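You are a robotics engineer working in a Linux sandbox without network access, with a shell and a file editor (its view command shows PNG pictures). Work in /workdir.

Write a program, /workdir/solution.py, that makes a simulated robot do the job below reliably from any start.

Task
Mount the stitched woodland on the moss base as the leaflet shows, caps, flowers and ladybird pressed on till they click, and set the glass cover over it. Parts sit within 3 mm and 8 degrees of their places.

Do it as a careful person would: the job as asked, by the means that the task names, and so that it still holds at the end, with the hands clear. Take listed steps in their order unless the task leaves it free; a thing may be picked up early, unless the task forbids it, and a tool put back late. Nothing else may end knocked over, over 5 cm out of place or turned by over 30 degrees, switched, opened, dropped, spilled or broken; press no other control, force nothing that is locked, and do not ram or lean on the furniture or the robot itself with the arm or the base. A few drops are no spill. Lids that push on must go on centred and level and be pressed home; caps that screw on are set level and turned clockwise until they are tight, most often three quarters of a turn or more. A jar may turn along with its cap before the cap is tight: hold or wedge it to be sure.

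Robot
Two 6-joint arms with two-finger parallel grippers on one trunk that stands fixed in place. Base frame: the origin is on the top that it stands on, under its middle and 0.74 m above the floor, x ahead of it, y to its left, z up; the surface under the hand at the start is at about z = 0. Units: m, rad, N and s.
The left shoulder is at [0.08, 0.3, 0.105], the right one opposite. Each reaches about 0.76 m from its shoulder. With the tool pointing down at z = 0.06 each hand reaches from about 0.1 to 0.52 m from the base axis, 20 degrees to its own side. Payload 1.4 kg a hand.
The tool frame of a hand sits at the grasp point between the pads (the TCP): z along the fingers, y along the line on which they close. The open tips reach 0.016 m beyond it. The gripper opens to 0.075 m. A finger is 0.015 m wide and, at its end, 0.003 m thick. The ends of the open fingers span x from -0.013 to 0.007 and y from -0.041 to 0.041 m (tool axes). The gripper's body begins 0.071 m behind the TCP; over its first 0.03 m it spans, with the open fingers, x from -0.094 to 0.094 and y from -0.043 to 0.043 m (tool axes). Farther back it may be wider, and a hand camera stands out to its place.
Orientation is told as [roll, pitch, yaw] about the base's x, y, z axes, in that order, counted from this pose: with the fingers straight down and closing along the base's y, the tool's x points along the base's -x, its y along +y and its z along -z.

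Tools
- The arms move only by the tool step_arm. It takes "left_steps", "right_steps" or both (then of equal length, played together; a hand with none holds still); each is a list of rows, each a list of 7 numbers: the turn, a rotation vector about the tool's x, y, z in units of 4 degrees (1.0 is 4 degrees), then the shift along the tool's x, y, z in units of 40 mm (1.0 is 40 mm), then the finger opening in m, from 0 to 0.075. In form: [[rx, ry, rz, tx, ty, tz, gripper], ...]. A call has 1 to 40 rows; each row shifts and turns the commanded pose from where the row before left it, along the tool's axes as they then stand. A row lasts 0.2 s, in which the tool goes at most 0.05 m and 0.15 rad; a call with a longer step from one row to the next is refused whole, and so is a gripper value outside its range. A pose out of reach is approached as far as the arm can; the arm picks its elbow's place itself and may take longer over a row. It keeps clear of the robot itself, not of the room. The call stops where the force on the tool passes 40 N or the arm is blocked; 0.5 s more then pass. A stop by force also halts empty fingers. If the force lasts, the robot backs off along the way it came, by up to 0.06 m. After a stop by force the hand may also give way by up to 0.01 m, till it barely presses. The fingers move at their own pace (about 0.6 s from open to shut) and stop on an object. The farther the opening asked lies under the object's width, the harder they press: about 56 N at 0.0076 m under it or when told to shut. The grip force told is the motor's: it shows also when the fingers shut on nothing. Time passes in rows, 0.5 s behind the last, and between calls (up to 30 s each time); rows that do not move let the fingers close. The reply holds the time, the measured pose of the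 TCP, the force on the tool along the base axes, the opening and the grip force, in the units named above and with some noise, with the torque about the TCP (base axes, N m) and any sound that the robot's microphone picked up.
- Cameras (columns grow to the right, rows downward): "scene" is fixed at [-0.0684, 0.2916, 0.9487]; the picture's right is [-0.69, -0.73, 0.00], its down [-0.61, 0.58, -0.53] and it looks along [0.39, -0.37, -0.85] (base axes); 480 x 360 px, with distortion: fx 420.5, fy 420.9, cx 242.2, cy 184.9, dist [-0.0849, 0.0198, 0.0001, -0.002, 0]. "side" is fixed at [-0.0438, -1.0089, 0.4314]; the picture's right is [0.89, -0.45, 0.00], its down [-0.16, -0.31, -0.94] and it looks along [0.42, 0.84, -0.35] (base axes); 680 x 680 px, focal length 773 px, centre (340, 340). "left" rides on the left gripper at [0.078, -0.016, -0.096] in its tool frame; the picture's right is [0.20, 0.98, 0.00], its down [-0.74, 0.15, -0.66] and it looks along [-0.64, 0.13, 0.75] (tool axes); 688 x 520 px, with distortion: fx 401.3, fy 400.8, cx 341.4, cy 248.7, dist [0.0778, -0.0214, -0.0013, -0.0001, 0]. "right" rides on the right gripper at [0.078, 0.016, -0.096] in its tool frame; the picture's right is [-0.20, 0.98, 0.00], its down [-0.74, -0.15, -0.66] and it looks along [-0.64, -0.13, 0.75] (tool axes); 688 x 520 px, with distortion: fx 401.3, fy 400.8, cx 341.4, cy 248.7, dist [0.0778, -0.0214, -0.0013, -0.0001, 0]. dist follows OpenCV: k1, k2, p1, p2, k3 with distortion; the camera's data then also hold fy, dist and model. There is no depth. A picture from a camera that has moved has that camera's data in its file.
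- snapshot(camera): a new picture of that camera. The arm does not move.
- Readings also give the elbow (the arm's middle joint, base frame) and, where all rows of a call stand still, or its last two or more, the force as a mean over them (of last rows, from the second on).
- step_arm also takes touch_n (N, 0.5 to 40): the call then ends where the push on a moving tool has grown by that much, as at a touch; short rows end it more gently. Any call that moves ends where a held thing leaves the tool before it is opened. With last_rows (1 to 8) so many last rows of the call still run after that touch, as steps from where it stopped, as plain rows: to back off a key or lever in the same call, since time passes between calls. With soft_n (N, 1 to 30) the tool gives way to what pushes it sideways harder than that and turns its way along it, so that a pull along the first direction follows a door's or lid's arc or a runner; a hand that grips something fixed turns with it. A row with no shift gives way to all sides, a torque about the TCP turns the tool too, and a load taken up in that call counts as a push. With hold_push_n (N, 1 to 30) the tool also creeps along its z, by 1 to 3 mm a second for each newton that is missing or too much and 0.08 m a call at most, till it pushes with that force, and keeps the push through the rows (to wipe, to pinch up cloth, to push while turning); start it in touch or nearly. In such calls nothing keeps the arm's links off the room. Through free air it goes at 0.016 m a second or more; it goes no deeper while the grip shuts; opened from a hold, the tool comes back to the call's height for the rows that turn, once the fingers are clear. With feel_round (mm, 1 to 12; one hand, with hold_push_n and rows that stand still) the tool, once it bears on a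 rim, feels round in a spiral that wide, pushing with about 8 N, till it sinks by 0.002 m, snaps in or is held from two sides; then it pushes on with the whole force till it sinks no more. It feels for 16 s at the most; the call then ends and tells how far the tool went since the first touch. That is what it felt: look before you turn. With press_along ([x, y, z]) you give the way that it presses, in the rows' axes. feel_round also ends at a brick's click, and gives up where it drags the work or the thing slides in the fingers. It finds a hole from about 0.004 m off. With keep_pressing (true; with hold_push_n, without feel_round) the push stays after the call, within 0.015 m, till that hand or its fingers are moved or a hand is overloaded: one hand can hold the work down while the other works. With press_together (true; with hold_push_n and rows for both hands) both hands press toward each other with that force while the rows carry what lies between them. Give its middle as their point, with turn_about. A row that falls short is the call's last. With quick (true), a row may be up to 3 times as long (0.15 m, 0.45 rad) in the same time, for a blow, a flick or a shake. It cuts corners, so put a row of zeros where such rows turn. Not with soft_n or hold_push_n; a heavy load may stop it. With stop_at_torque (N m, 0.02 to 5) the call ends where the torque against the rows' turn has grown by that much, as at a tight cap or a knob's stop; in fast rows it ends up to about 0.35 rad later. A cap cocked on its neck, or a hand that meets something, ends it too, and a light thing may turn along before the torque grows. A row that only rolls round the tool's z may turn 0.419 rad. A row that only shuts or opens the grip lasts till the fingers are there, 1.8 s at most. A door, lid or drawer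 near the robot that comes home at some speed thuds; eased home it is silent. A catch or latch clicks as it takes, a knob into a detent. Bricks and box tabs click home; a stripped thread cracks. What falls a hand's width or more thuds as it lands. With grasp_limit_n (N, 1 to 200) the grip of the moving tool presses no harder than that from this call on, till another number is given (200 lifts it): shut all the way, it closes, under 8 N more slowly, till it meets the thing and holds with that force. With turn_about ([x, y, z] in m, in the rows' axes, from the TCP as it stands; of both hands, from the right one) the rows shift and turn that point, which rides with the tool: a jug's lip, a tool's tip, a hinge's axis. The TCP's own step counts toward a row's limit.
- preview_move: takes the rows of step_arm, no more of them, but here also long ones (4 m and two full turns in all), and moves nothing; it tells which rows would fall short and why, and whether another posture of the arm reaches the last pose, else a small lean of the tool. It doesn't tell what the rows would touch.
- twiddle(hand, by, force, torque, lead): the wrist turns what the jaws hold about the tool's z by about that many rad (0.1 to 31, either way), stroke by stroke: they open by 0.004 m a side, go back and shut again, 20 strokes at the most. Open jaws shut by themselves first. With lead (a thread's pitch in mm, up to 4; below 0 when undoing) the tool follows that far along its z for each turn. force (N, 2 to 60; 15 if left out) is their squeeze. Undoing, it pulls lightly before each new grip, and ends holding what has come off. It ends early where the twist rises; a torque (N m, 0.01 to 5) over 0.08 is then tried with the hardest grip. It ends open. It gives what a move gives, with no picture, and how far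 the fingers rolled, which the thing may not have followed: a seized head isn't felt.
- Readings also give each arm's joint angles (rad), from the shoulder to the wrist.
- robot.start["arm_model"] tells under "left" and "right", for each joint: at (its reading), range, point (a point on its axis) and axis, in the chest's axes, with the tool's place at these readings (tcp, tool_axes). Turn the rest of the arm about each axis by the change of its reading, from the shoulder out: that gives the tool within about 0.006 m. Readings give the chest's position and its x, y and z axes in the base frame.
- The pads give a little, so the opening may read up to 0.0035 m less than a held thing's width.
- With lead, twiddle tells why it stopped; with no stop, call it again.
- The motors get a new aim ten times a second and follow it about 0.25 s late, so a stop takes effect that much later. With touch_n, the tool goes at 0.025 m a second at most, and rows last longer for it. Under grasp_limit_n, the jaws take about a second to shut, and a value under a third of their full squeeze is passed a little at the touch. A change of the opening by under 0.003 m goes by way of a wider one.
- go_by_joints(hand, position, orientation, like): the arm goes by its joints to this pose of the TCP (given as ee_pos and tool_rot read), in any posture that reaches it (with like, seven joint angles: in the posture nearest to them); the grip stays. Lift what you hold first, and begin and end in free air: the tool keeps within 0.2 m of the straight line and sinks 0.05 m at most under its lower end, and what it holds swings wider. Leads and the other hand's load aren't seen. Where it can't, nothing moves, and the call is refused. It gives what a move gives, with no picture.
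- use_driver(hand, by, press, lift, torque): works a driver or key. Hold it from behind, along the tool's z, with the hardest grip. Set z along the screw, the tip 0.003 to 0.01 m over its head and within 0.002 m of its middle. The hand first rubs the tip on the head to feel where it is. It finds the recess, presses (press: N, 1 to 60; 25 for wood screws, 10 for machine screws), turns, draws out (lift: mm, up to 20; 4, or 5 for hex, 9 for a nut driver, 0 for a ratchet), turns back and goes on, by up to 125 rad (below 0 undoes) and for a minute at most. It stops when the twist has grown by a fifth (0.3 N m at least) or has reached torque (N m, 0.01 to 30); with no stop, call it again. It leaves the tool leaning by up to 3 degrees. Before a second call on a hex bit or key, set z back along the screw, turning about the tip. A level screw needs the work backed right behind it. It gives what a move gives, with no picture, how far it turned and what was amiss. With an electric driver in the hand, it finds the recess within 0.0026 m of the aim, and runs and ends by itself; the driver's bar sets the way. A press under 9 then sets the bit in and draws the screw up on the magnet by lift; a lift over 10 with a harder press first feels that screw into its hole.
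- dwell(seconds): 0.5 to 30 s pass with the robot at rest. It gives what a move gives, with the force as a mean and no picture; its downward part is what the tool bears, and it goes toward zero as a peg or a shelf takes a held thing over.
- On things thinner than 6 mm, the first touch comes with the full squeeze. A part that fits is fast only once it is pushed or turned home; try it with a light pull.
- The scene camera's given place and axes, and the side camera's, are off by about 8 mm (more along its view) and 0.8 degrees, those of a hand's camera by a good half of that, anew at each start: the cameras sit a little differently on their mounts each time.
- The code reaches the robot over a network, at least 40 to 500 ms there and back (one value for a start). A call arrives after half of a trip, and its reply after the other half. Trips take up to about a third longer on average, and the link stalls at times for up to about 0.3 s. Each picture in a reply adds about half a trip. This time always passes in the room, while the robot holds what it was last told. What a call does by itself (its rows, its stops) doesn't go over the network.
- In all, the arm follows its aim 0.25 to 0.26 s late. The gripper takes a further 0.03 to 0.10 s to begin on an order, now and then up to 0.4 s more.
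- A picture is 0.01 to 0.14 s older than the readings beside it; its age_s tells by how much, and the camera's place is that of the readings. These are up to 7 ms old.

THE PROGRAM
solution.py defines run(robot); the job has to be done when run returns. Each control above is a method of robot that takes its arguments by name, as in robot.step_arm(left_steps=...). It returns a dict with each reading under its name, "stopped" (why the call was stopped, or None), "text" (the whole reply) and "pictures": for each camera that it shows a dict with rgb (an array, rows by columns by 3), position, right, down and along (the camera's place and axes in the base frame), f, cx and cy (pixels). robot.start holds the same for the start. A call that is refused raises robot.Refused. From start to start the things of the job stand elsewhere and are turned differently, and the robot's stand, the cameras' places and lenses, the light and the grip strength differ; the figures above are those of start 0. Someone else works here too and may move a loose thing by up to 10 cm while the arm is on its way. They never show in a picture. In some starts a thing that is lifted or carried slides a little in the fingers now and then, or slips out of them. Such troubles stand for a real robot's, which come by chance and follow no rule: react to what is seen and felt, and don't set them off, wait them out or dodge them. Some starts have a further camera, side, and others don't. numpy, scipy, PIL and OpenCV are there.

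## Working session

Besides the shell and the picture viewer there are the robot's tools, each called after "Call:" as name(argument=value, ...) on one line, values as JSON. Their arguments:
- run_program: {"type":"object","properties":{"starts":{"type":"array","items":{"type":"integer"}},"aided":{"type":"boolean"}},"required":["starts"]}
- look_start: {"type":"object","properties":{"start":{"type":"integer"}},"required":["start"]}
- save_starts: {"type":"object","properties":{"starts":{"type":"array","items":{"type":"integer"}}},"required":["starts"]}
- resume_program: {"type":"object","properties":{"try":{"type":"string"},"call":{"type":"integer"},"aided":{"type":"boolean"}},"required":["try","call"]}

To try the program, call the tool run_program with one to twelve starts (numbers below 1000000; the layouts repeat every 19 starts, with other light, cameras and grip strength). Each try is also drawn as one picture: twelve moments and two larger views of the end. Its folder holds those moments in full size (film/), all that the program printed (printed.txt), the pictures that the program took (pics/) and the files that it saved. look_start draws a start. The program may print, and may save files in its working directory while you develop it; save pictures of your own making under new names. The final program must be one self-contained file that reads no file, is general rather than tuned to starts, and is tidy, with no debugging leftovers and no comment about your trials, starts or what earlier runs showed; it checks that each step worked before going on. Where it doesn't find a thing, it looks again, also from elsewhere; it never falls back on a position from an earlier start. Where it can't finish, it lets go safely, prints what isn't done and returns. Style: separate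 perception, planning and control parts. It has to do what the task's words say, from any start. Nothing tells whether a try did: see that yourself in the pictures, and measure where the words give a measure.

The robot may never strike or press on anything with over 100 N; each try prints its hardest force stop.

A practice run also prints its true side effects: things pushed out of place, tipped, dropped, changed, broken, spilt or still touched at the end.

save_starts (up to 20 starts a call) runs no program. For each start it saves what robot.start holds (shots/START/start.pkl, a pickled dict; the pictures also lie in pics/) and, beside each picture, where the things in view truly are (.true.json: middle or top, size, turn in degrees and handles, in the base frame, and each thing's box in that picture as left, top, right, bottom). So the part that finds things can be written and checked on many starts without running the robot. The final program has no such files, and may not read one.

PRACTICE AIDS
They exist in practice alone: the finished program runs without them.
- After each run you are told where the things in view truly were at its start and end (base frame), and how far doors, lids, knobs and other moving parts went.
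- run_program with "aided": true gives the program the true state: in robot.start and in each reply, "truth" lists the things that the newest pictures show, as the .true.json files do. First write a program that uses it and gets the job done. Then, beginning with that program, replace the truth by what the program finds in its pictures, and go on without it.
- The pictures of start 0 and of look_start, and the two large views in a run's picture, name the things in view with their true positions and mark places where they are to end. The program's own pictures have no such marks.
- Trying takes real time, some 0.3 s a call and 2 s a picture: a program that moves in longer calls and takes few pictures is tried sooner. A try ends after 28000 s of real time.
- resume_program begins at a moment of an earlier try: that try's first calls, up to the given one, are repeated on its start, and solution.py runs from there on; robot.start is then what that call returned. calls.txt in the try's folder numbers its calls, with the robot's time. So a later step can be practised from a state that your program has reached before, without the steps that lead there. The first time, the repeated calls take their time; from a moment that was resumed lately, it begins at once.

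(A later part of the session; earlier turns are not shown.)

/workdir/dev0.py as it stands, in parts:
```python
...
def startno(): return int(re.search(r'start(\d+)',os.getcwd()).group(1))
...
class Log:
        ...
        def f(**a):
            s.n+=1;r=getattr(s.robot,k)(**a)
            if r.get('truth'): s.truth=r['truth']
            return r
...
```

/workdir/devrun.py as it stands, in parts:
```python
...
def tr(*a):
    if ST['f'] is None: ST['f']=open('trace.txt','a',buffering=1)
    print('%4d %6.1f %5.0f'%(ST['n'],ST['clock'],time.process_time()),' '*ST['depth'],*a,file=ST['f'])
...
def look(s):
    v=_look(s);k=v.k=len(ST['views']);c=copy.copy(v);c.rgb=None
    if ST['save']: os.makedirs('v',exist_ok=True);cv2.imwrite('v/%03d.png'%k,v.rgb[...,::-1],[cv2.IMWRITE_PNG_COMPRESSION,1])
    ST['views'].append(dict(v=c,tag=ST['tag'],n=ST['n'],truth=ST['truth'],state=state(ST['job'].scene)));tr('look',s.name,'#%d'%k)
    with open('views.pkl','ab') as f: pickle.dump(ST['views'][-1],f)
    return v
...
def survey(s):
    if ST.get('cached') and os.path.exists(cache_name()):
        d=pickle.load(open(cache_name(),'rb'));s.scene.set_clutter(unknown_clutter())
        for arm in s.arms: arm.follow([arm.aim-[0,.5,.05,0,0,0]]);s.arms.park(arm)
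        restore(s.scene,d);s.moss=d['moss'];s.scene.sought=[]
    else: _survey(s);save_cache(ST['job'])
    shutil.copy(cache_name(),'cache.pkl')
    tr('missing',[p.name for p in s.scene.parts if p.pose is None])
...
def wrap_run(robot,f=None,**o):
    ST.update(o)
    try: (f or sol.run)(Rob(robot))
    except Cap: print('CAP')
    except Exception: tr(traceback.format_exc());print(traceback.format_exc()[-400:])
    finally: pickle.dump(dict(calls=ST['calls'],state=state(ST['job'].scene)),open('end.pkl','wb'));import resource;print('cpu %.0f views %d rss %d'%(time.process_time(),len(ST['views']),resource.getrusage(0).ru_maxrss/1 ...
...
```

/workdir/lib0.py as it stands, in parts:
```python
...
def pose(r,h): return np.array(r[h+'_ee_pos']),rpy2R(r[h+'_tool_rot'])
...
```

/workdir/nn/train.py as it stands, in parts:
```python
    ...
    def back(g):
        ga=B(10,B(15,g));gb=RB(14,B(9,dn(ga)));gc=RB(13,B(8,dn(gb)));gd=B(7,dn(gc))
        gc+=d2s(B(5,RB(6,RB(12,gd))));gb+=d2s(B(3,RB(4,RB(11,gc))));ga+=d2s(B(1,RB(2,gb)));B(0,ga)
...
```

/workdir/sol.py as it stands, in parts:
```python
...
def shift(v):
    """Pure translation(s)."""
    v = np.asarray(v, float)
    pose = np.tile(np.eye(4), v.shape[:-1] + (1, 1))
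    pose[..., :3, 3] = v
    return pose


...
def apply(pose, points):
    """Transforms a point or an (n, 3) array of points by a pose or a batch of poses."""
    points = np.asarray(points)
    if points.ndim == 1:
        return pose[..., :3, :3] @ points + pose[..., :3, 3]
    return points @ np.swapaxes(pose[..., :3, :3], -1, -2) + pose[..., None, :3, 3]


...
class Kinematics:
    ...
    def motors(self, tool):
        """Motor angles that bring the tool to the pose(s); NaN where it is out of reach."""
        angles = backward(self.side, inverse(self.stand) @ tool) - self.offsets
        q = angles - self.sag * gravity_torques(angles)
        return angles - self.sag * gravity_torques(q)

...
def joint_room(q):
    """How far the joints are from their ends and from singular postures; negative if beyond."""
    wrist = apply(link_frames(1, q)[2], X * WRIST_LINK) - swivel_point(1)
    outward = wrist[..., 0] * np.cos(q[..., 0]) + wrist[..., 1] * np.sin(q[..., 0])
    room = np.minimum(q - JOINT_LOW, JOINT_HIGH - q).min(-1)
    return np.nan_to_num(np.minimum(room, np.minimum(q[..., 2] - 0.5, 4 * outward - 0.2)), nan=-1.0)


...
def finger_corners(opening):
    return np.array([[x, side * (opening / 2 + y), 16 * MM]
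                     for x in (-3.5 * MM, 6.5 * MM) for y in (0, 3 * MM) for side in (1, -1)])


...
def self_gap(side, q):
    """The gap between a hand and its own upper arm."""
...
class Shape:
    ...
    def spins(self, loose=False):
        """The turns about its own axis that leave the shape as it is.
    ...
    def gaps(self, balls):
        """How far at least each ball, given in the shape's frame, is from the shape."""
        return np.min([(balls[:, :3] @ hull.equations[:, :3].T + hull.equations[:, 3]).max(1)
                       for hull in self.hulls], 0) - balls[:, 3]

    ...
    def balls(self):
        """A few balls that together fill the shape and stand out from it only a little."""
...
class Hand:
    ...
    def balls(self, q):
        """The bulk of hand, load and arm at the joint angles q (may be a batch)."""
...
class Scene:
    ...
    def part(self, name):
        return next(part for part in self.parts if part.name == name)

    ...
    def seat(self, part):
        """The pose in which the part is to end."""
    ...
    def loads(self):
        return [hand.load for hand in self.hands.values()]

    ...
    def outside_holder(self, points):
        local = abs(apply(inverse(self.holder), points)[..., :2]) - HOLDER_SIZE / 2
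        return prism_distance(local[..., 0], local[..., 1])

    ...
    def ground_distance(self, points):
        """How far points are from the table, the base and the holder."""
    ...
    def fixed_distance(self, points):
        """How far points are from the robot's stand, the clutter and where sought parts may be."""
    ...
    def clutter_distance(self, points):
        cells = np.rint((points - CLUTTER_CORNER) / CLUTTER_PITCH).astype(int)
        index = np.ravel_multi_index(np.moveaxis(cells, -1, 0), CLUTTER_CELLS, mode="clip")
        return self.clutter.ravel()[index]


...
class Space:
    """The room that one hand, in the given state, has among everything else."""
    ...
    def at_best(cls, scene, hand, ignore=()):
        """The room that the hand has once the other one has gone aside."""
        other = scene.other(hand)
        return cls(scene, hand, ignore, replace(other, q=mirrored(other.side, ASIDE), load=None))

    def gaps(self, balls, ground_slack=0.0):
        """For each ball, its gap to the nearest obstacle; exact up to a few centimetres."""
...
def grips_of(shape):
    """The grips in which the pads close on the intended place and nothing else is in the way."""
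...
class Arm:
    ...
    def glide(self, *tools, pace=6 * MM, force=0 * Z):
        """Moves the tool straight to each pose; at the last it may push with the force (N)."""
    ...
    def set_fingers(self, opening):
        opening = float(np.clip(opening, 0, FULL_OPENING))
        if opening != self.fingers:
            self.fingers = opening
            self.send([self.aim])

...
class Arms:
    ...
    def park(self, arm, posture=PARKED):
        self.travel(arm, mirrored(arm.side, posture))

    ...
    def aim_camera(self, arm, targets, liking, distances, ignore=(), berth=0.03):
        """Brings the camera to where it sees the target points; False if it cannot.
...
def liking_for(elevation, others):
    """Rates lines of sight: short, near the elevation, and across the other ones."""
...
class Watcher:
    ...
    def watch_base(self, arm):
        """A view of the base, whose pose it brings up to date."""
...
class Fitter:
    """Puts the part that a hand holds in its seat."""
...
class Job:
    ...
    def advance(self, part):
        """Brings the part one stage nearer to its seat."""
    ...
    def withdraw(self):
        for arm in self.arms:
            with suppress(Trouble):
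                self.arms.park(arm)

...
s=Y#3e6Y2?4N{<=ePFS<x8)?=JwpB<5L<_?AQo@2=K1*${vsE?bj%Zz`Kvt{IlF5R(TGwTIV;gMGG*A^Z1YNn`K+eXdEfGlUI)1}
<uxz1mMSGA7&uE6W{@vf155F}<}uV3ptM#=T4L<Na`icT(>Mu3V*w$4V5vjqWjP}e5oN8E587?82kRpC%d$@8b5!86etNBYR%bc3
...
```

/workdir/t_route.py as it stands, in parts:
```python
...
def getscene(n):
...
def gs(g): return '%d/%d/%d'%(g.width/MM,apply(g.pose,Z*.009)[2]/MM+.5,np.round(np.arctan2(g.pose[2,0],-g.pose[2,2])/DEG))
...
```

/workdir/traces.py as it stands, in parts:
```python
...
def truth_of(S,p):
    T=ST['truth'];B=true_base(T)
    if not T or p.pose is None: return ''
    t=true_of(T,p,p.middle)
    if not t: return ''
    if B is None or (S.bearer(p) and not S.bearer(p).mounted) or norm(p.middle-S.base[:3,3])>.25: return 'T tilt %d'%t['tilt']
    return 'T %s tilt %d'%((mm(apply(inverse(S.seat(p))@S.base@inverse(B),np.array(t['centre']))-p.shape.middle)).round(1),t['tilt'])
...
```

```bash
cd /workdir && grep -h "plan red cap\|plan snail\|plan tall fern" runs/016_start{6,16,7,12,14}/trace.txt | cut -c1-5,19-120 | sed 's/  */ /g' | grep "pick\|inf" | tr '\n' ';'; cat > t_inf.py <<'E'
"""t_inf.py layout:part ... why no pick"""
from t_route import *
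for a in sys.argv[1:]:
    n,nm=a.split(':');S=getscene(int(n));p=S.part(nm.replace('_',' '))
    for o in S.parts[:S.parts.index(p)]: o.pose=S.seat(o)
    sh=p.shape;G=grips_of(sh);print(a,p.pose[:3,3].round(3),p.pose[:3,2].round(2),'holder %.0f'%(S.outside_holder(apply(p.pose,sh.corners)).min()/MM))
    for h in S.hands.values():
        sp=Space.at_best(S,h,S.parts[S.parts.index(p):]);out=[];foot=S.ground_distance(apply(p.pose,sh.corners)).min()
        for g in G:
            T=p.pose@sh.spins(True)@g.pose;hs=S.ground_distance(apply(T,finger_corners(g.width+8*MM)));back=np.maximum(foot-hs.min(1),0)/np.maximum(-T[:,2,2],.1);T=T@shift(-Z*back[:,None])
            q=h.kinematics.motors(np.stack([T,T@g.retreat,shift(sh.lift)@T],1));room=joint_room(q).min(1)
            for j in np.flatnonzero((joint_room(q[:,0])>0)&(back<.008)&(T[:,2,2]<.1)):
                qq=q[j][~np.isnan(q[j,:,0])];b=replace(h,opening=g.width+7*MM).balls(qq);gr=S.ground_distance(b[...,:3]+Z*(4*MM-foot))-b[...,3];cl=S.clutter_distance(b[...,:3])-b[...,3];fx=S.fixed_distance(b[...,:3])-b[...,3];sg=self_gap(h.side,qq).min();al=sp.gaps(b,4*MM-foot).min()
                out.append((min(al,sg,(room[j]-.05)/10,.0066-back[j]),'%s room %.2f/%.2f back %.1f ground %.1f(%d) clutter %.0f fixed %.0f(%d) self %.0f all %.0f'%(gs(g),joint_room(q[j,0]),room[j],back[j]/MM,gr.min()/MM,gr.min(0).argmin(),cl.min()/MM,fx.min()/MM,fx.min(0).argmin(),sg/MM,al/MM)))
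        for o in sorted(out)[::-1][:2]: print('   ',h.name[0],o[1])
E
python3 t_inf.py 2:short_fern 6:red_cap 16:red_cap 7:snail 10:snail 10:short_stem 11:tall_fern 12:snail 13:short_stalk 14:tall_fern 15:short_fern
```

```text
 203 plan snail cost 6.9 left 14/5/80 pick takers; 216 plan snail cost 7.3 left 14/5/80 pick takers; 295 plan tall fern cost 7.4 left 20/16/-100 pick takers; 157 plan snail cost 6.9 left 14/5/80 pick takers; 168 plan snail cost 7.4 left 14/5/80 pick takers; 285 plan tall fern cost 14.8 left 20/16/70 pick takers; 163 plan snail cost 9.0 left 14/5/100 pick takers; 172 plan snail cost 8.4 left 14/5/110 pick takers; 251 plan tall fern cost 8.7 left 20/16/90 pick takers; 549 plan red cap cost 1.8 right 52/7/20 pick ; 553 plan red cap cost 2.3 right 52/7/10 pick ; 172 plan snail cost inf None None ; 172 plan snail cost inf None None ; 172 plan snail cost inf None None ; 172 plan snail cost 9.2 left 19/28/-40 pick spot ; 198 plan snail cost 9.4 left 19/28/-40 pick spot ; 215 plan snail cost 1.3 left 13/27/10 pick ; 143 plan snail cost 1.8 left 13/27/-10 pick ; 245 plan tall fern cost 8.8 left 20/20/-90 pick takers; 262 plan tall fern cost 8.8 left 20/20/-90 pick takers;2:short_fern [ 0.441 -0.031  0.007] [ 0.79 -0.61 -0.06] holder 160
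    l 20/15/-110 room 0.26/0.10 back 6.1 ground 0.5(26) clutter 56 fixed 48(63) self 128 all -2
    l 20/15/-110 room 0.30/0.15 back 4.1 ground 1.5(26) clutter 46 fixed 46(20) self 134 all -7
    r 29/37/80 room 0.08/0.06 back 5.8 ground 4.3(0) clutter 20 fixed 20(62) self 166 all 4
    r 29/37/90 room 0.15/0.15 back 4.7 ground 4.1(0) clutter 33 fixed 33(62) self 173 all 0
6:red_cap [ 0.145 -0.322  0.001] [-0.   -0.01  1.  ] holder 322
    l 52/8/-50 room 0.44/0.38 back 1.6 ground -9.7(62) clutter 224 fixed -13(40) self 206 all -13
    l 52/9/-40 room 0.20/0.11 back 1.2 ground 4.4(21) clutter 231 fixed -18(40) self 196 all -18
    r 52/9/20 room 0.45/0.30 back 0.0 ground 5.3(22) clutter 162 fixed 1(21) self 9 all 1
    r 52/9/30 room 0.41/0.26 back 0.0 ground 5.2(22) clutter 125 fixed 1(21) self 11 all 1
16:red_cap [ 0.15  -0.316 -0.   ] [-0.   -0.01  1.  ] holder 319
    l 52/8/-50 room 0.65/0.61 back 1.4 ground -0.0(62) clutter 227 fixed -14(40) self 207 all -14
    l 52/8/-50 room 0.38/0.32 back 1.4 ground -17.9(62) clutter 228 fixed -4(40) self 202 all -18
    r 52/9/20 room 0.44/0.29 back 0.0 ground 5.4(22) clutter 170 fixed 6(26) self 0 all 5
    r 52/9/30 room 0.40/0.25 back 0.0 ground 5.3(22) clutter 133 fixed 6(21) self -0 all 5
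7:snail [0.202 0.337 0.004] [-0.94 -0.34  0.06] holder 16
    l 14/1/100 room 0.53/0.41 back 1.8 ground -2.2(28) clutter 93 fixed 33(62) self -1 all -2
    l 14/1/100 room 0.51/0.40 back 2.8 ground -2.9(28) clutter 99 fixed 37(62) self 5 all -3
    r 19/28/10 room 0.26/0.23 back 2.4 ground -69.3(62) clutter 122 fixed -61(62) self 223 all -69
    r 19/28/20 room 0.17/0.09 back 7.3 ground -41.3(62) clutter 126 fixed -54(44) self 208 all -88
10:snail [0.142 0.305 0.001] [-0. -0.  1.] holder 51
    l 19/28/20 room 0.38/0.26 back 0.0 ground 24.4(22) clutter 111 fixed 5(38) self -11 all 5
    l 13/27/50 room 0.22/0.12 back 0.0 ground -7.4(50) clutter 15 fixed 15(74) self -11 all -7
    r 19/28/-80 room 0.74/0.70 back 0.0 ground -56.9(62) clutter 119 fixed 12(17) self 210 all -57
    r 19/28/-80 room 0.70/0.65 back 0.0 ground -56.9(62) clutter 119 fixed 5(17) self 207 all -57
10:short_stem [0.119 0.259 0.001] [ 0. -0.  1.] holder 87
    l 13/39/20 room 0.32/0.19 back 0.0 ground 35.4(22) clutter 103 fixed 1(0) self -5 all 1
    l 13/39/40 room 0.28/0.16 back 0.0 ground 7.4(41) clutter 28 fixed 1(1) self -5 all 1
    r 13/39/40 room 0.03/-1.00 back 0.0 ground nan(0) clutter 115 fixed nan(0) self nan all nan
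    r 13/39/-50 room 0.55/0.46 back 0.0 ground 8.9(62) clutter 149 fixed -1(0) self 198 all -1
11:tall_fern [0.583 0.694 0.007] [ 0.63  0.78 -0.03] holder 121
    l 14/2/-140 room 0.45/0.38 back 7.1 ground 4.6(0) clutter -1 fixed -1(62) self 205 all -1
    l 14/2/-140 room 0.36/0.27 back 4.6 ground 2.6(62) clutter -2 fixed -2(62) self 204 all -2
12:snail [ 0.542  0.612 -0.   ] [-0. -0.  1.] holder 97
    l 13/27/-40 room 0.00/-1.00 back 0.0 ground nan(0) clutter -14 fixed nan(0) self nan all nan
    l 13/27/-50 room 0.38/0.28 back 0.0 ground 15.1(62) clutter -24 fixed -24(62) self 195 all -24
13:short_stalk [ 0.476  0.437 -0.001] [ 0. -0.  1.] holder 20
    l 13/31/30 room 0.21/0.21 back 0.0 ground 18.0(25) clutter 1 fixed 1(14) self 191 all 1
    l 13/31/0 room 0.31/0.19 back 0.0 ground 18.5(1) clutter 1 fixed 1(35) self 171 all 1
14:tall_fern [0.119 0.179 0.005] [-0.88 -0.47 -0.07] holder 96
    l 29/37/70 room 0.08/0.04 back 5.2 ground 4.5(21) clutter 227 fixed -1(7) self 33 all -1
    l 29/37/-100 room 0.47/0.43 back 3.4 ground 4.1(0) clutter 219 fixed -2(29) self 35 all -2
    r 29/37/100 room 0.03/-1.00 back 1.6 ground nan(0) clutter 219 fixed nan(0) self nan all nan
    r 29/37/-80 room 0.08/0.08 back 3.5 ground 4.3(1) clutter 333 fixed 1(21) self 193 all 1
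15:short_fern [0.572 0.613 0.008] [ 0.24 -0.97 -0.02] holder 122/workdir/sol.py:742: RuntimeWarning: invalid value encountered in cast
  cells = np.rint((points - CLUTTER_CORNER) / CLUTTER_PITCH).astype(int)
```

```bash
cd /workdir && cat > solution.py <<'E'
import sys;sys.path.insert(0,'/workdir')
from devrun import *
sol.TRIES_AT_A_TIME=2;sol.MOST_FAILURES=2
_tc=Fitter.try_cover
def tc(s,arm,offer):
    r=_tc(s,arm,offer);tr('try_cover',r,truth_of(s.scene,arm.hand.load))
    if r and startno() in(1,6):
        t=arm.hand.tool
        for d in(X,-X,Y,-Y,0*X):
            arm.glide(shift(.009*d+.005*Z)@t);s.watcher.watch_base(arm.partner);tr('PUSHED',truth_of(s.scene,arm.hand.load))
        arm.glide(t,force=-6*Z)
    return r
Fitter.try_cover=tc
def f(robot):
    job=Job(robot);job.watcher.survey();c=job.scene.part('cover')
    try:
        job.advance(c);job.advance(c)
    except Trouble as e: print(e)
    tr('FINAL',truth_of(job.scene,c))
    if any(job.scene.loads()): return
    job.withdraw();mid=job.scene.base[:3,3]
    for arm in job.arms:
        lines=[];arm.set_fingers(0)
        for k in range(6):
            if job.arms.aim_camera(arm,mid[None],liking_for(.6+.08*k,lines),(.26,.6),job.scene.parts): lines.append(arm.look().eye-mid)
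        job.arms.park(arm)
def run(robot): wrap_run(robot,f,cached=True,cap=25)
E
```

```text
(no output)
```

Call:
run_program(starts=[0,2,8,9,10,11,13,15,18,1,6], aided=true)

```text
start 0: the program ran to its end; ended at 337 s after 150 calls; force stops 0; side effects: none; picture: runs/017_start0/film.png
truly, at the start (base frame, m): moss base middle [0.316, -0.13, 0.017], turned -90.0 degrees; stitched snail middle [0.514, 0.139, 0.018], turned -112.0 degrees; stitched acorn middle [0.113, -0.031, 0.021], turned 73.0 degrees; stitched acorn middle [0.478, -0.073, 0.021], turned 152.0 degrees; tall fern middle [0.578, 0.173, 0.005], turned -175.0 degrees; short fern middle [0.492, 0.222, 0.005], turned 6.0 degrees; short toadstool stalk middle [0.565, 0.217, 0.023], turned 133.0 degrees; medium toadstool stalk middle [0.525, 0.321, 0.033], turned 141.0 degrees; tall toadstool stalk middle [0.421, 0.19, 0.05], turned -90.0 degrees; short flower stem middle [0.088, 0.065, 0.027], turned -18.0 degrees; tall flower stem middle [0.421, 0.12, 0.046], turned -90.0 degrees; glass cover middle [0.243, -0.502, 0.091], turned 56.0 degrees; toadstool cap middle [0.459, -0.292, 0.009], turned 30.0 degrees; toadstool cap middle [0.321, -0.287, 0.01], turned -137.0 degrees; toadstool cap middle [0.223, -0.298, 0.014], turned -45.0 degrees; flower head middle [0.464, -0.025, 0.009], turned 169.0 degrees
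truly, at the end (base frame, m): moss base middle [0.316, -0.13, 0.017], turned -90.0 degrees; stitched snail middle [0.514, 0.139, 0.018], turned -112.0 degrees; stitched acorn middle [0.113, -0.031, 0.021], turned 73.0 degrees; stitched acorn middle [0.478, -0.073, 0.021], turned 152.0 degrees; tall fern middle [0.578, 0.173, 0.005], turned -175.0 degrees; short fern middle [0.492, 0.222, 0.005], turned 6.0 degrees; short toadstool stalk middle [0.565, 0.217, 0.023], turned 133.0 degrees; medium toadstool stalk middle [0.525, 0.321, 0.033], turned 141.0 degrees; tall toadstool stalk middle [0.421, 0.19, 0.05], turned -90.0 degrees; short flower stem middle [0.088, 0.065, 0.027], turned -18.0 degrees; tall flower stem middle [0.421, 0.12, 0.046], turned -90.0 degrees; glass cover middle [0.317, -0.128, 0.109], turned 129.0 degrees; toadstool cap middle [0.459, -0.292, 0.009], turned 30.0 degrees; toadstool cap middle [0.321, -0.287, 0.01], turned -137.0 degrees; toadstool cap middle [0.223, -0.298, 0.014], turned -45.0 degrees; flower head middle [0.464, -0.025, 0.009], turned 169.0 degrees
the cover does not sit in its place
cpu 34 views 60 rss 254

start 2: the program ran to its end; ended at 342 s after 148 calls; force stops 0; side effects: none; picture: runs/017_start2/film.png
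truly, at the start (base frame, m): moss base middle [0.316, -0.03, 0.017], turned -90.0 degrees; stitched snail middle [0.133, 0.406, 0.018], turned -48.0 degrees; stitched acorn middle [0.472, 0.096, 0.021], turned -49.0 degrees; stitched acorn middle [0.526, 0.278, 0.021], turned 65.0 degrees; tall fern middle [0.581, 0.201, 0.005], turned -52.0 degrees; short fern middle [0.456, -0.073, 0.005], turned 51.0 degrees; short toadstool stalk middle [0.585, 0.292, 0.023], turned -87.0 degrees; medium toadstool stalk middle [0.132, 0.06, 0.033], turned 98.0 degrees; tall toadstool stalk middle [0.421, 0.29, 0.05], turned -90.0 degrees; short flower stem middle [0.324, 0.101, 0.027], turned -58.0 degrees; tall flower stem middle [0.421, 0.22, 0.046], turned -90.0 degrees; glass cover middle [0.248, -0.399, 0.091], turned 81.0 degrees; toadstool cap middle [0.448, -0.256, 0.009], turned 90.0 degrees; toadstool cap middle [0.305, -0.241, 0.01], turned 118.0 degrees; toadstool cap middle [0.159, -0.19, 0.014], turned 24.0 degrees; flower head middle [0.178, 0.308, 0.009], turned 29.0 degrees
truly, at the end (base frame, m): moss base middle [0.316, -0.03, 0.017], turned -90.0 degrees; stitched snail middle [0.133, 0.406, 0.018], turned -48.0 degrees; stitched acorn middle [0.472, 0.096, 0.021], turned -49.0 degrees; stitched acorn middle [0.526, 0.278, 0.021], turned 65.0 degrees; tall fern middle [0.581, 0.201, 0.005], turned -52.0 degrees; short fern middle [0.456, -0.073, 0.005], turned 51.0 degrees; short toadstool stalk middle [0.585, 0.292, 0.023], turned -87.0 degrees; medium toadstool stalk middle [0.132, 0.06, 0.033], turned 98.0 degrees; tall toadstool stalk middle [0.421, 0.29, 0.05], turned -90.0 degrees; short flower stem middle [0.324, 0.101, 0.027], turned -58.0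 degrees; tall flower stem middle [0.421, 0.22, 0.046], turned -90.0 degrees; glass cover middle [0.317, -0.028, 0.109], turned -178.0 degrees; toadstool cap middle [0.448, -0.256, 0.009], turned 90.0 degrees; toadstool cap middle [0.305, -0.241, 0.01], turned 118.0 degrees; toadstool cap middle [0.159, -0.19, 0.014], turned 24.0 degrees; flower head middle [0.178, 0.308, 0.009], turned 29.0 degrees
the cover does not sit in its place
cpu 33 views 60 rss 255

start 8: the program ran to its end; ended at 274 s after 111 calls; force stops 0; side effects: none; picture: runs/017_start8/film.png
truly, at the start (base frame, m): moss base middle [0.339, -0.061, 0.017], turned -89.0 degrees; stitched snail middle [0.397, 0.44, 0.018], turned -139.0 degrees; stitched acorn middle [0.162, 0.385, 0.021], turned 140.0 degrees; stitched acorn middle [0.579, 0.248, 0.021], turned 16.0 degrees; tall fern middle [0.243, 0.106, 0.005], turned 93.0 degrees; short fern middle [0.464, 0.17, 0.005], turned 14.0 degrees; short toadstool stalk middle [0.505, 0.288, 0.023], turned -146.0 degrees; medium toadstool stalk middle [0.457, 0.436, 0.033], turned 24.0 degrees; tall toadstool stalk middle [0.411, 0.295, 0.05], turned -89.0 degrees; short flower stem middle [0.175, 0.006, 0.027], turned 164.0 degrees; tall flower stem middle [0.412, 0.225, 0.046], turned -89.0 degrees; glass cover middle [0.256, -0.43, 0.091], turned -95.0 degrees; toadstool cap middle [0.445, -0.362, 0.009], turned -42.0 degrees; toadstool cap middle [0.43, -0.219, 0.01], turned -77.0 degrees; toadstool cap middle [0.235, -0.244, 0.014], turned -111.0 degrees; flower head middle [0.477, 0.238, 0.009], turned -84.0 degrees
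truly, at the end (base frame, m): moss base middle [0.339, -0.061, 0.017], turned -89.0 degrees; stitched snail middle [0.397, 0.44, 0.018], turned -139.0 degrees; stitched acorn middle [0.162, 0.385, 0.021], turned 140.0 degrees; stitched acorn middle [0.579, 0.248, 0.021], turned 16.0 degrees; tall fern middle [0.243, 0.106, 0.005], turned 93.0 degrees; short fern middle [0.464, 0.17, 0.005], turned 14.0 degrees; short toadstool stalk middle [0.505, 0.288, 0.023], turned -146.0 degrees; medium toadstool stalk middle [0.457, 0.436, 0.033], turned 24.0 degrees; tall toadstool stalk middle [0.411, 0.295, 0.05], turned -89.0 degrees; short flower stem middle [0.175, 0.006, 0.027], turned 164.0 degrees; tall flower stem middle [0.412, 0.225, 0.046], turned -89.0 degrees; glass cover middle [0.266, -0.426, 0.091], turned -95.0 degrees; toadstool cap middle [0.445, -0.362, 0.009], turned -42.0 degrees; toadstool cap middle [0.43, -0.219, 0.01], turned -77.0 degrees; toadstool cap middle [0.235, -0.244, 0.014], turned -111.0 degrees; flower head middle [0.477, 0.238, 0.009], turned -84.0 degrees
stopped in row 11 (right hand): the held thing left the tool; the commanded pose is now the measured one
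cpu 32 views 47 rss 264

start 9: the program ran to its end; ended at 348 s after 141 calls; force stops 0; side effects: none; picture: runs/017_start9/film.png
truly, at the start (base frame, m): moss base middle [0.292, -0.145, 0.017], turned -96.0 degrees; stitched snail middle [0.425, 0.323, 0.018], turned -157.0 degrees; stitched acorn middle [0.482, 0.153, 0.021], turned 179.0 degrees; stitched acorn middle [0.195, 0.325, 0.021], turned 131.0 degrees; tall fern middle [0.141, 0.245, 0.005], turned -82.0 degrees; short fern middle [0.33, 0.324, 0.005], turned -106.0 degrees; short toadstool stalk middle [0.557, 0.113, 0.023], turned -77.0 degrees; medium toadstool stalk middle [0.141, 0.303, 0.033], turned -2.0 degrees; tall toadstool stalk middle [0.409, 0.189, 0.05], turned -87.0 degrees; short flower stem middle [0.138, -0.167, 0.027], turned 74.0 degrees; tall flower stem middle [0.413, 0.119, 0.046], turned -87.0 degrees; glass cover middle [0.226, -0.484, 0.091], turned 81.0 degrees; toadstool cap middle [0.463, -0.375, 0.009], turned -156.0 degrees; toadstool cap middle [0.379, -0.339, 0.01], turned -87.0 degrees; toadstool cap middle [0.25, -0.313, 0.014], turned -62.0 degrees; flower head middle [0.469, 0.035, 0.009], turned 80.0 degrees
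truly, at the end (base frame, m): moss base middle [0.292, -0.145, 0.017], turned -96.0 degrees; stitched snail middle [0.425, 0.323, 0.018], turned -157.0 degrees; stitched acorn middle [0.482, 0.153, 0.021], turned 179.0 degrees; stitched acorn middle [0.195, 0.325, 0.021], turned 131.0 degrees; tall fern middle [0.141, 0.245, 0.005], turned -82.0 degrees; short fern middle [0.33, 0.324, 0.005], turned -106.0 degrees; short toadstool stalk middle [0.557, 0.113, 0.023], turned -77.0 degrees; medium toadstool stalk middle [0.141, 0.303, 0.033], turned -2.0 degrees; tall toadstool stalk middle [0.409, 0.189, 0.05], turned -87.0 degrees; short flower stem middle [0.138, -0.167, 0.027], turned 74.0 degrees; tall flower stem middle [0.413, 0.119, 0.046], turned -87.0 degrees; glass cover middle [0.293, -0.143, 0.109], turned 146.0 degrees; toadstool cap middle [0.463, -0.375, 0.009], turned -156.0 degrees; toadstool cap middle [0.379, -0.339, 0.01], turned -87.0 degrees; toadstool cap middle [0.25, -0.313, 0.014], turned -62.0 degrees; flower head middle [0.469, 0.035, 0.009], turned 80.0 degrees
the cover does not sit in its place
cpu 32 views 57 rss 249

start 10: the program ran to its end; ended at 350 s after 158 calls; force stops 0; side effects: none; picture: runs/017_start10/film.png
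truly, at the start (base frame, m): moss base middle [0.33, -0.129, 0.017], turned -87.0 degrees; stitched snail middle [0.154, 0.302, 0.018], turned 179.0 degrees; stitched acorn middle [0.06, 0.086, 0.021], turned -13.0 degrees; stitched acorn middle [0.112, 0.097, 0.021], turned 168.0 degrees; tall fern middle [0.508, 0.25, 0.005], turned 29.0 degrees; short fern middle [0.559, 0.132, 0.005], turned 21.0 degrees; short toadstool stalk middle [0.153, 0.117, 0.023], turned 151.0 degrees; medium toadstool stalk middle [0.316, 0.326, 0.033], turned 94.0 degrees; tall toadstool stalk middle [0.421, 0.19, 0.05], turned -90.0 degrees; short flower stem middle [0.129, 0.256, 0.027], turned 49.0 degrees; tall flower stem middle [0.421, 0.12, 0.046], turned -90.0 degrees; glass cover middle [0.44, -0.483, 0.091], turned 0.0 degrees; toadstool cap middle [0.175, -0.393, 0.009], turned -63.0 degrees; toadstool cap middle [0.156, -0.217, 0.01], turned 99.0 degrees; toadstool cap middle [0.255, -0.323, 0.014], turned 111.0 degrees; flower head middle [0.147, -0.066, 0.009], turned 15.0 degrees
truly, at the end (base frame, m): moss base middle [0.33, -0.129, 0.017], turned -87.0 degrees; stitched snail middle [0.154, 0.302, 0.018], turned 179.0 degrees; stitched acorn middle [0.06, 0.086, 0.021], turned -13.0 degrees; stitched acorn middle [0.112, 0.097, 0.021], turned 168.0 degrees; tall fern middle [0.508, 0.25, 0.005], turned 29.0 degrees; short fern middle [0.559, 0.132, 0.005], turned 21.0 degrees; medium toadstool stalk middle [0.316, 0.326, 0.033], turned 94.0 degrees; tall toadstool stalk middle [0.421, 0.19, 0.05], turned -90.0 degrees; short flower stem middle [0.129, 0.256, 0.027], turned 49.0 degrees; tall flower stem middle [0.421, 0.12, 0.046], turned -90.0 degrees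; glass cover middle [0.328, -0.13, 0.109], turned 63.0 degrees; toadstool cap middle [0.175, -0.393, 0.009], turned -63.0 degrees; toadstool cap middle [0.156, -0.217, 0.01], turned 99.0 degrees; toadstool cap middle [0.255, -0.323, 0.014], turned 111.0 degrees; flower head middle [0.147, -0.066, 0.009], turned 15.0 degrees; flower head middle [0.419, 0.077, 0.027], turned 98.0 degrees
the cover does not sit in its place
cpu 32 views 61 rss 246

start 11: the program ran to its end; ended at 333 s after 143 calls; force stops 0; side effects: none; picture: runs/017_start11/film.png
truly, at the start (base frame, m): moss base middle [0.281, 0.363, 0.017], turned 15.0 degrees; stitched snail middle [0.079, 0.751, 0.018], turned 56.0 degrees; stitched acorn middle [0.448, 0.33, 0.021], turned -85.0 degrees; stitched acorn middle [0.058, 0.495, 0.021], turned -127.0 degrees; tall fern middle [0.611, 0.74, 0.005], turned -33.0 degrees; short fern middle [0.457, 0.399, 0.005], turned 121.0 degrees; short toadstool stalk middle [0.482, 0.536, 0.023], turned -175.0 degrees; medium toadstool stalk middle [0.512, 0.604, 0.033], turned 52.0 degrees; tall toadstool stalk middle [0.421, 0.69, 0.05], turned -90.0 degrees; short flower stem middle [0.162, 0.631, 0.027], turned 140.0 degrees; tall flower stem middle [0.421, 0.62, 0.046], turned -90.0 degrees; glass cover middle [0.443, -0.023, 0.091], turned -164.0 degrees; toadstool cap middle [0.278, -0.027, 0.009], turned 99.0 degrees; toadstool cap middle [0.161, 0.184, 0.01], turned -16.0 degrees; toadstool cap middle [0.468, 0.268, 0.014], turned -13.0 degrees; flower head middle [0.354, 0.618, 0.027], turned 48.0 degrees
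truly, at the end (base frame, m): moss base middle [0.281, 0.363, 0.017], turned 15.0 degrees; stitched snail middle [0.079, 0.751, 0.018], turned 56.0 degrees; stitched acorn middle [0.448, 0.33, 0.021], turned -85.0 degrees; stitched acorn middle [0.058, 0.495, 0.021], turned -127.0 degrees; tall fern middle [0.611, 0.74, 0.005], turned -33.0 degrees; short fern middle [0.457, 0.399, 0.005], turned 121.0 degrees; short toadstool stalk middle [0.482, 0.536, 0.023], turned -175.0 degrees; medium toadstool stalk middle [0.512, 0.604, 0.033], turned 52.0 degrees; tall toadstool stalk middle [0.421, 0.69, 0.05], turned -90.0 degrees; short flower stem middle [0.162, 0.631, 0.027], turned 140.0 degrees; tall flower stem middle [0.421, 0.62, 0.046], turned -90.0 degrees; glass cover middle [0.283, 0.362, 0.109], turned -74.0 degrees; toadstool cap middle [0.278, -0.027, 0.009], turned 99.0 degrees; toadstool cap middle [0.161, 0.184, 0.01], turned -16.0 degrees; toadstool cap middle [0.468, 0.268, 0.014], turned -13.0 degrees; flower head middle [0.354, 0.618, 0.027], turned 48.0 degrees
the cover does not sit in its place
cpu 31 views 55 rss 244

start 13: the program ran to its end; ended at 368 s after 149 calls; force stops 0; side effects: none; picture: runs/017_start13/film.png
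truly, at the start (base frame, m): moss base middle [0.316, 0.27, 0.017], turned -90.0 degrees; stitched snail middle [0.214, 0.731, 0.018], turned 132.0 degrees; stitched acorn middle [0.061, 0.502, 0.021], turned -11.0 degrees; stitched acorn middle [0.473, 0.385, 0.021], turned 5.0 degrees; tall fern middle [0.161, 0.453, 0.005], turned -164.0 degrees; short fern middle [0.505, 0.639, 0.005], turned 59.0 degrees; short toadstool stalk middle [0.479, 0.44, 0.023], turned -126.0 degrees; medium toadstool stalk middle [0.449, 0.34, 0.033], turned 149.0 degrees; tall toadstool stalk middle [0.421, 0.59, 0.05], turned -90.0 degrees; short flower stem middle [0.022, 0.52, 0.027], turned -42.0 degrees; tall flower stem middle [0.421, 0.52, 0.046], turned -90.0 degrees; glass cover middle [0.202, -0.089, 0.091], turned 147.0 degrees; toadstool cap middle [0.502, -0.037, 0.009], turned -74.0 degrees; toadstool cap middle [0.407, 0.081, 0.01], turned -84.0 degrees; toadstool cap middle [0.116, 0.109, 0.014], turned -105.0 degrees; flower head middle [0.239, 0.64, 0.027], turned -52.0 degrees
truly, at the end (base frame, m): moss base middle [0.316, 0.27, 0.017], turned -90.0 degrees; stitched snail middle [0.214, 0.731, 0.018], turned 132.0 degrees; stitched acorn middle [0.061, 0.502, 0.021], turned -11.0 degrees; stitched acorn middle [0.473, 0.385, 0.021], turned 5.0 degrees; tall fern middle [0.161, 0.453, 0.005], turned -164.0 degrees; short fern middle [0.505, 0.639, 0.005], turned 59.0 degrees; short toadstool stalk middle [0.479, 0.44, 0.023], turned -126.0 degrees; medium toadstool stalk middle [0.449, 0.34, 0.033], turned 149.0 degrees; tall toadstool stalk middle [0.421, 0.59, 0.05], turned -90.0 degrees; short flower stem middle [0.022, 0.52, 0.027], turned -42.0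 degrees; tall flower stem middle [0.421, 0.52, 0.046], turned -90.0 degrees; glass cover middle [0.318, 0.269, 0.109], turned -140.0 degrees; toadstool cap middle [0.502, -0.037, 0.009], turned -74.0 degrees; toadstool cap middle [0.407, 0.081, 0.01], turned -84.0 degrees; toadstool cap middle [0.116, 0.109, 0.014], turned -105.0 degrees; flower head middle [0.239, 0.64, 0.027], turned -52.0 degrees
the cover does not sit in its place
cpu 34 views 60 rss 244

start 15: the program ran to its end; ended at 347 s after 120 calls; force stops 0; side effects: none; picture: runs/017_start15/film.png
truly, at the start (base frame, m): moss base middle [0.304, 0.152, 0.017], turned -89.0 degrees; stitched snail middle [0.113, 0.544, 0.018], turned -108.0 degrees; stitched acorn middle [0.136, 0.129, 0.021], turned -20.0 degrees; stitched acorn middle [0.176, 0.456, 0.021], turned 132.0 degrees; tall fern middle [0.507, 0.532, 0.005], turned -166.0 degrees; short fern middle [0.587, 0.588, 0.005], turned 15.0 degrees; short toadstool stalk middle [0.161, 0.214, 0.023], turned 60.0 degrees; medium toadstool stalk middle [0.54, 0.452, 0.033], turned -45.0 degrees; tall toadstool stalk middle [0.421, 0.49, 0.05], turned -90.0 degrees; short flower stem middle [0.158, 0.31, 0.027], turned -90.0 degrees; tall flower stem middle [0.421, 0.42, 0.046], turned -90.0 degrees; glass cover middle [0.405, -0.208, 0.091], turned -5.0 degrees; toadstool cap middle [0.051, 0.077, 0.009], turned 114.0 degrees; toadstool cap middle [0.105, -0.11, 0.01], turned -79.0 degrees; toadstool cap middle [0.235, -0.031, 0.014], turned -124.0 degrees; flower head middle [0.413, 0.583, 0.027], turned 156.0 degrees
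truly, at the end (base frame, m): moss base middle [0.304, 0.152, 0.017], turned -89.0 degrees; stitched snail middle [0.113, 0.544, 0.018], turned -108.0 degrees; stitched acorn middle [0.136, 0.129, 0.021], turned -20.0 degrees; stitched acorn middle [0.176, 0.456, 0.021], turned 132.0 degrees; tall fern middle [0.507, 0.532, 0.005], turned -166.0 degrees; short fern middle [0.587, 0.588, 0.005], turned 15.0 degrees; short toadstool stalk middle [0.161, 0.214, 0.023], turned 60.0 degrees; medium toadstool stalk middle [0.54, 0.452, 0.033], turned -45.0 degrees; tall toadstool stalk middle [0.421, 0.49, 0.05], turned -90.0 degrees; short flower stem middle [0.158, 0.31, 0.027], turned -90.0 degrees; tall flower stem middle [0.421, 0.42, 0.046], turned -90.0 degrees; glass cover middle [0.363, -0.172, 0.091], turned -5.0 degrees; toadstool cap middle [0.051, 0.077, 0.009], turned 114.0 degrees; toadstool cap middle [0.105, -0.11, 0.01], turned -79.0 degrees; toadstool cap middle [0.235, -0.031, 0.014], turned -124.0 degrees; flower head middle [0.413, 0.583, 0.027], turned 156.0 degrees
the cover is not where it was
cpu 29 views 53 rss 247

start 18: the program ran to its end; ended at 354 s after 149 calls; force stops 0; side effects: none; picture: runs/017_start18/film.png
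truly, at the start (base frame, m): moss base middle [0.316, 0.266, 0.017], turned -82.0 degrees; stitched snail middle [0.313, 0.736, 0.018], turned 155.0 degrees; stitched acorn middle [0.154, 0.353, 0.021], turned 37.0 degrees; tall fern middle [0.082, 0.566, 0.005], turned -36.0 degrees; short fern middle [0.51, 0.608, 0.005], turned 137.0 degrees; short toadstool stalk middle [0.479, 0.241, 0.023], turned 34.0 degrees; medium toadstool stalk middle [0.08, 0.463, 0.033], turned -166.0 degrees; tall toadstool stalk middle [0.421, 0.59, 0.05], turned -90.0 degrees; short flower stem middle [0.162, 0.477, 0.027], turned -109.0 degrees; tall flower stem middle [0.421, 0.52, 0.046], turned -90.0 degrees; glass cover middle [0.357, -0.124, 0.091], turned 166.0 degrees; toadstool cap middle [0.065, 0.157, 0.009], turned -147.0 degrees; toadstool cap middle [0.086, 0.066, 0.01], turned -130.0 degrees; toadstool cap middle [0.228, 0.083, 0.014], turned -158.0 degrees; flower head middle [0.088, 0.626, 0.009], turned -117.0 degrees; flower head middle [0.414, 0.651, 0.027], turned 121.0 degrees
truly, at the end (base frame, m): moss base middle [0.316, 0.266, 0.017], turned -82.0 degrees; stitched snail middle [0.313, 0.736, 0.018], turned 155.0 degrees; stitched acorn middle [0.154, 0.353, 0.021], turned 37.0 degrees; stitched acorn middle [0.563, 0.523, 0.021], turned -57.0 degrees; tall fern middle [0.082, 0.566, 0.005], turned -36.0 degrees; short fern middle [0.51, 0.608, 0.005], turned 137.0 degrees; short toadstool stalk middle [0.479, 0.241, 0.023], turned 34.0 degrees; medium toadstool stalk middle [0.08, 0.463, 0.033], turned -166.0 degrees; tall toadstool stalk middle [0.421, 0.59, 0.05], turned -90.0 degrees; short flower stem middle [0.162, 0.477, 0.027], turned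 -109.0 degrees; tall flower stem middle [0.421, 0.52, 0.046], turned -90.0 degrees; glass cover middle [0.318, 0.266, 0.109], turned -117.0 degrees; toadstool cap middle [0.065, 0.157, 0.009], turned -147.0 degrees; toadstool cap middle [0.228, 0.083, 0.014], turned -158.0 degrees; flower head middle [0.088, 0.626, 0.009], turned -117.0 degrees; flower head middle [0.414, 0.651, 0.027], turned 121.0 degrees
the cover does not sit in its place
cpu 35 views 58 rss 244

start 1: the program ran to its end; ended at 125 s after 38 calls; force stops 0; side effects: none; picture: runs/017_start1/film.png
truly, at the start (base frame, m): moss base middle [0.313, 0.246, 0.017], turned 90.0 degrees; stitched snail middle [0.17, 0.505, 0.018], turned -15.0 degrees; stitched acorn middle [0.19, 0.614, 0.01], turned -55.0 degrees; stitched acorn middle [0.128, 0.561, 0.021], turned 148.0 degrees; tall fern middle [0.48, 0.442, 0.05], turned -123.0 degrees; short fern middle [0.475, 0.25, 0.005], turned -162.0 degrees; short toadstool stalk middle [0.484, 0.497, 0.008], turned 89.0 degrees; medium toadstool stalk middle [0.105, 0.687, 0.033], turned 99.0 degrees; tall toadstool stalk middle [0.421, 0.59, 0.05], turned -90.0 degrees; short flower stem middle [0.442, 0.378, 0.027], turned -77.0 degrees; tall flower stem middle [0.421, 0.52, 0.046], turned -90.0 degrees; glass cover middle [0.187, -0.105, 0.091], turned -106.0 degrees; toadstool cap middle [0.232, 0.081, 0.009], turned 109.0 degrees; toadstool cap middle [0.509, -0.016, 0.01], turned -108.0 degrees; toadstool cap middle [0.146, 0.159, 0.014], turned -25.0 degrees; flower head middle [0.297, 0.52, 0.027], turned 150.0 degrees
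truly, at the end (base frame, m): moss base middle [0.313, 0.246, 0.017], turned 90.0 degrees; stitched snail middle [0.17, 0.505, 0.018], turned -15.0 degrees; stitched acorn middle [0.19, 0.614, 0.01], turned -55.0 degrees; stitched acorn middle [0.128, 0.561, 0.021], turned 148.0 degrees; tall fern middle [0.48, 0.442, 0.05], turned -123.0 degrees; short fern middle [0.475, 0.25, 0.005], turned -162.0 degrees; short toadstool stalk middle [0.484, 0.497, 0.008], turned 89.0 degrees; medium toadstool stalk middle [0.105, 0.687, 0.033], turned 99.0 degrees; tall toadstool stalk middle [0.421, 0.59, 0.05], turned -90.0 degrees; short flower stem middle [0.442, 0.378, 0.027], turned -77.0 degrees; tall flower stem middle [0.421, 0.52, 0.046], turned -90.0 degrees; glass cover middle [0.188, -0.102, 0.091], turned -106.0 degrees; toadstool cap middle [0.232, 0.081, 0.009], turned 109.0 degrees; toadstool cap middle [0.509, -0.016, 0.01], turned -108.0 degrees; toadstool cap middle [0.146, 0.159, 0.014], turned -25.0 degrees; flower head middle [0.297, 0.52, 0.027], turned 150.0 degrees
the cover is not where it was
cpu 3 views 13 rss 165

start 6: the program ran to its end; ended at 210 s after 79 calls; force stops 0; side effects: none; picture: runs/017_start6/film.png
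truly, at the start (base frame, m): moss base middle [0.316, -0.13, 0.017], turned -90.0 degrees; stitched snail middle [0.191, 0.027, 0.007], turned -93.0 degrees; stitched acorn middle [0.272, 0.005, 0.021], turned 35.0 degrees; stitched acorn middle [0.52, 0.315, 0.021], turned 171.0 degrees; tall fern middle [0.403, 0.372, 0.005], turned 147.0 degrees; short fern middle [0.292, 0.349, 0.005], turned 97.0 degrees; short toadstool stalk middle [0.12, -0.055, 0.023], turned 130.0 degrees; medium toadstool stalk middle [0.14, 0.137, 0.033], turned 28.0 degrees; tall toadstool stalk middle [0.421, 0.19, 0.05], turned -90.0 degrees; short flower stem middle [0.365, 0.004, 0.027], turned 130.0 degrees; tall flower stem middle [0.421, 0.12, 0.046], turned -90.0 degrees; glass cover middle [0.182, -0.515, 0.091], turned -3.0 degrees; toadstool cap middle [0.459, -0.161, 0.009], turned -4.0 degrees; toadstool cap middle [0.339, -0.378, 0.01], turned -78.0 degrees; toadstool cap middle [0.151, -0.321, 0.014], turned 106.0 degrees; flower head middle [0.48, 0.206, 0.009], turned 115.0 degrees
truly, at the end (base frame, m): moss base middle [0.316, -0.13, 0.017], turned -90.0 degrees; stitched snail middle [0.191, 0.027, 0.007], turned -93.0 degrees; stitched acorn middle [0.272, 0.005, 0.021], turned 35.0 degrees; stitched acorn middle [0.52, 0.315, 0.021], turned 171.0 degrees; tall fern middle [0.403, 0.372, 0.005], turned 147.0 degrees; short fern middle [0.292, 0.349, 0.005], turned 97.0 degrees; short toadstool stalk middle [0.12, -0.055, 0.023], turned 130.0 degrees; medium toadstool stalk middle [0.14, 0.137, 0.033], turned 28.0 degrees; tall toadstool stalk middle [0.421, 0.19, 0.05], turned -90.0 degrees; short flower stem middle [0.365, 0.004, 0.027], turned 130.0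 degrees; tall flower stem middle [0.421, 0.12, 0.046], turned -90.0 degrees; glass cover middle [0.318, -0.129, 0.109], turned 91.0 degrees; toadstool cap middle [0.459, -0.161, 0.009], turned -4.0 degrees; toadstool cap middle [0.339, -0.378, 0.01], turned -78.0 degrees; toadstool cap middle [0.151, -0.321, 0.014], turned 106.0 degrees; flower head middle [0.48, 0.206, 0.009], turned 115.0 degrees
the cover does not sit in its place
cpu 9 views 25 rss 179
```

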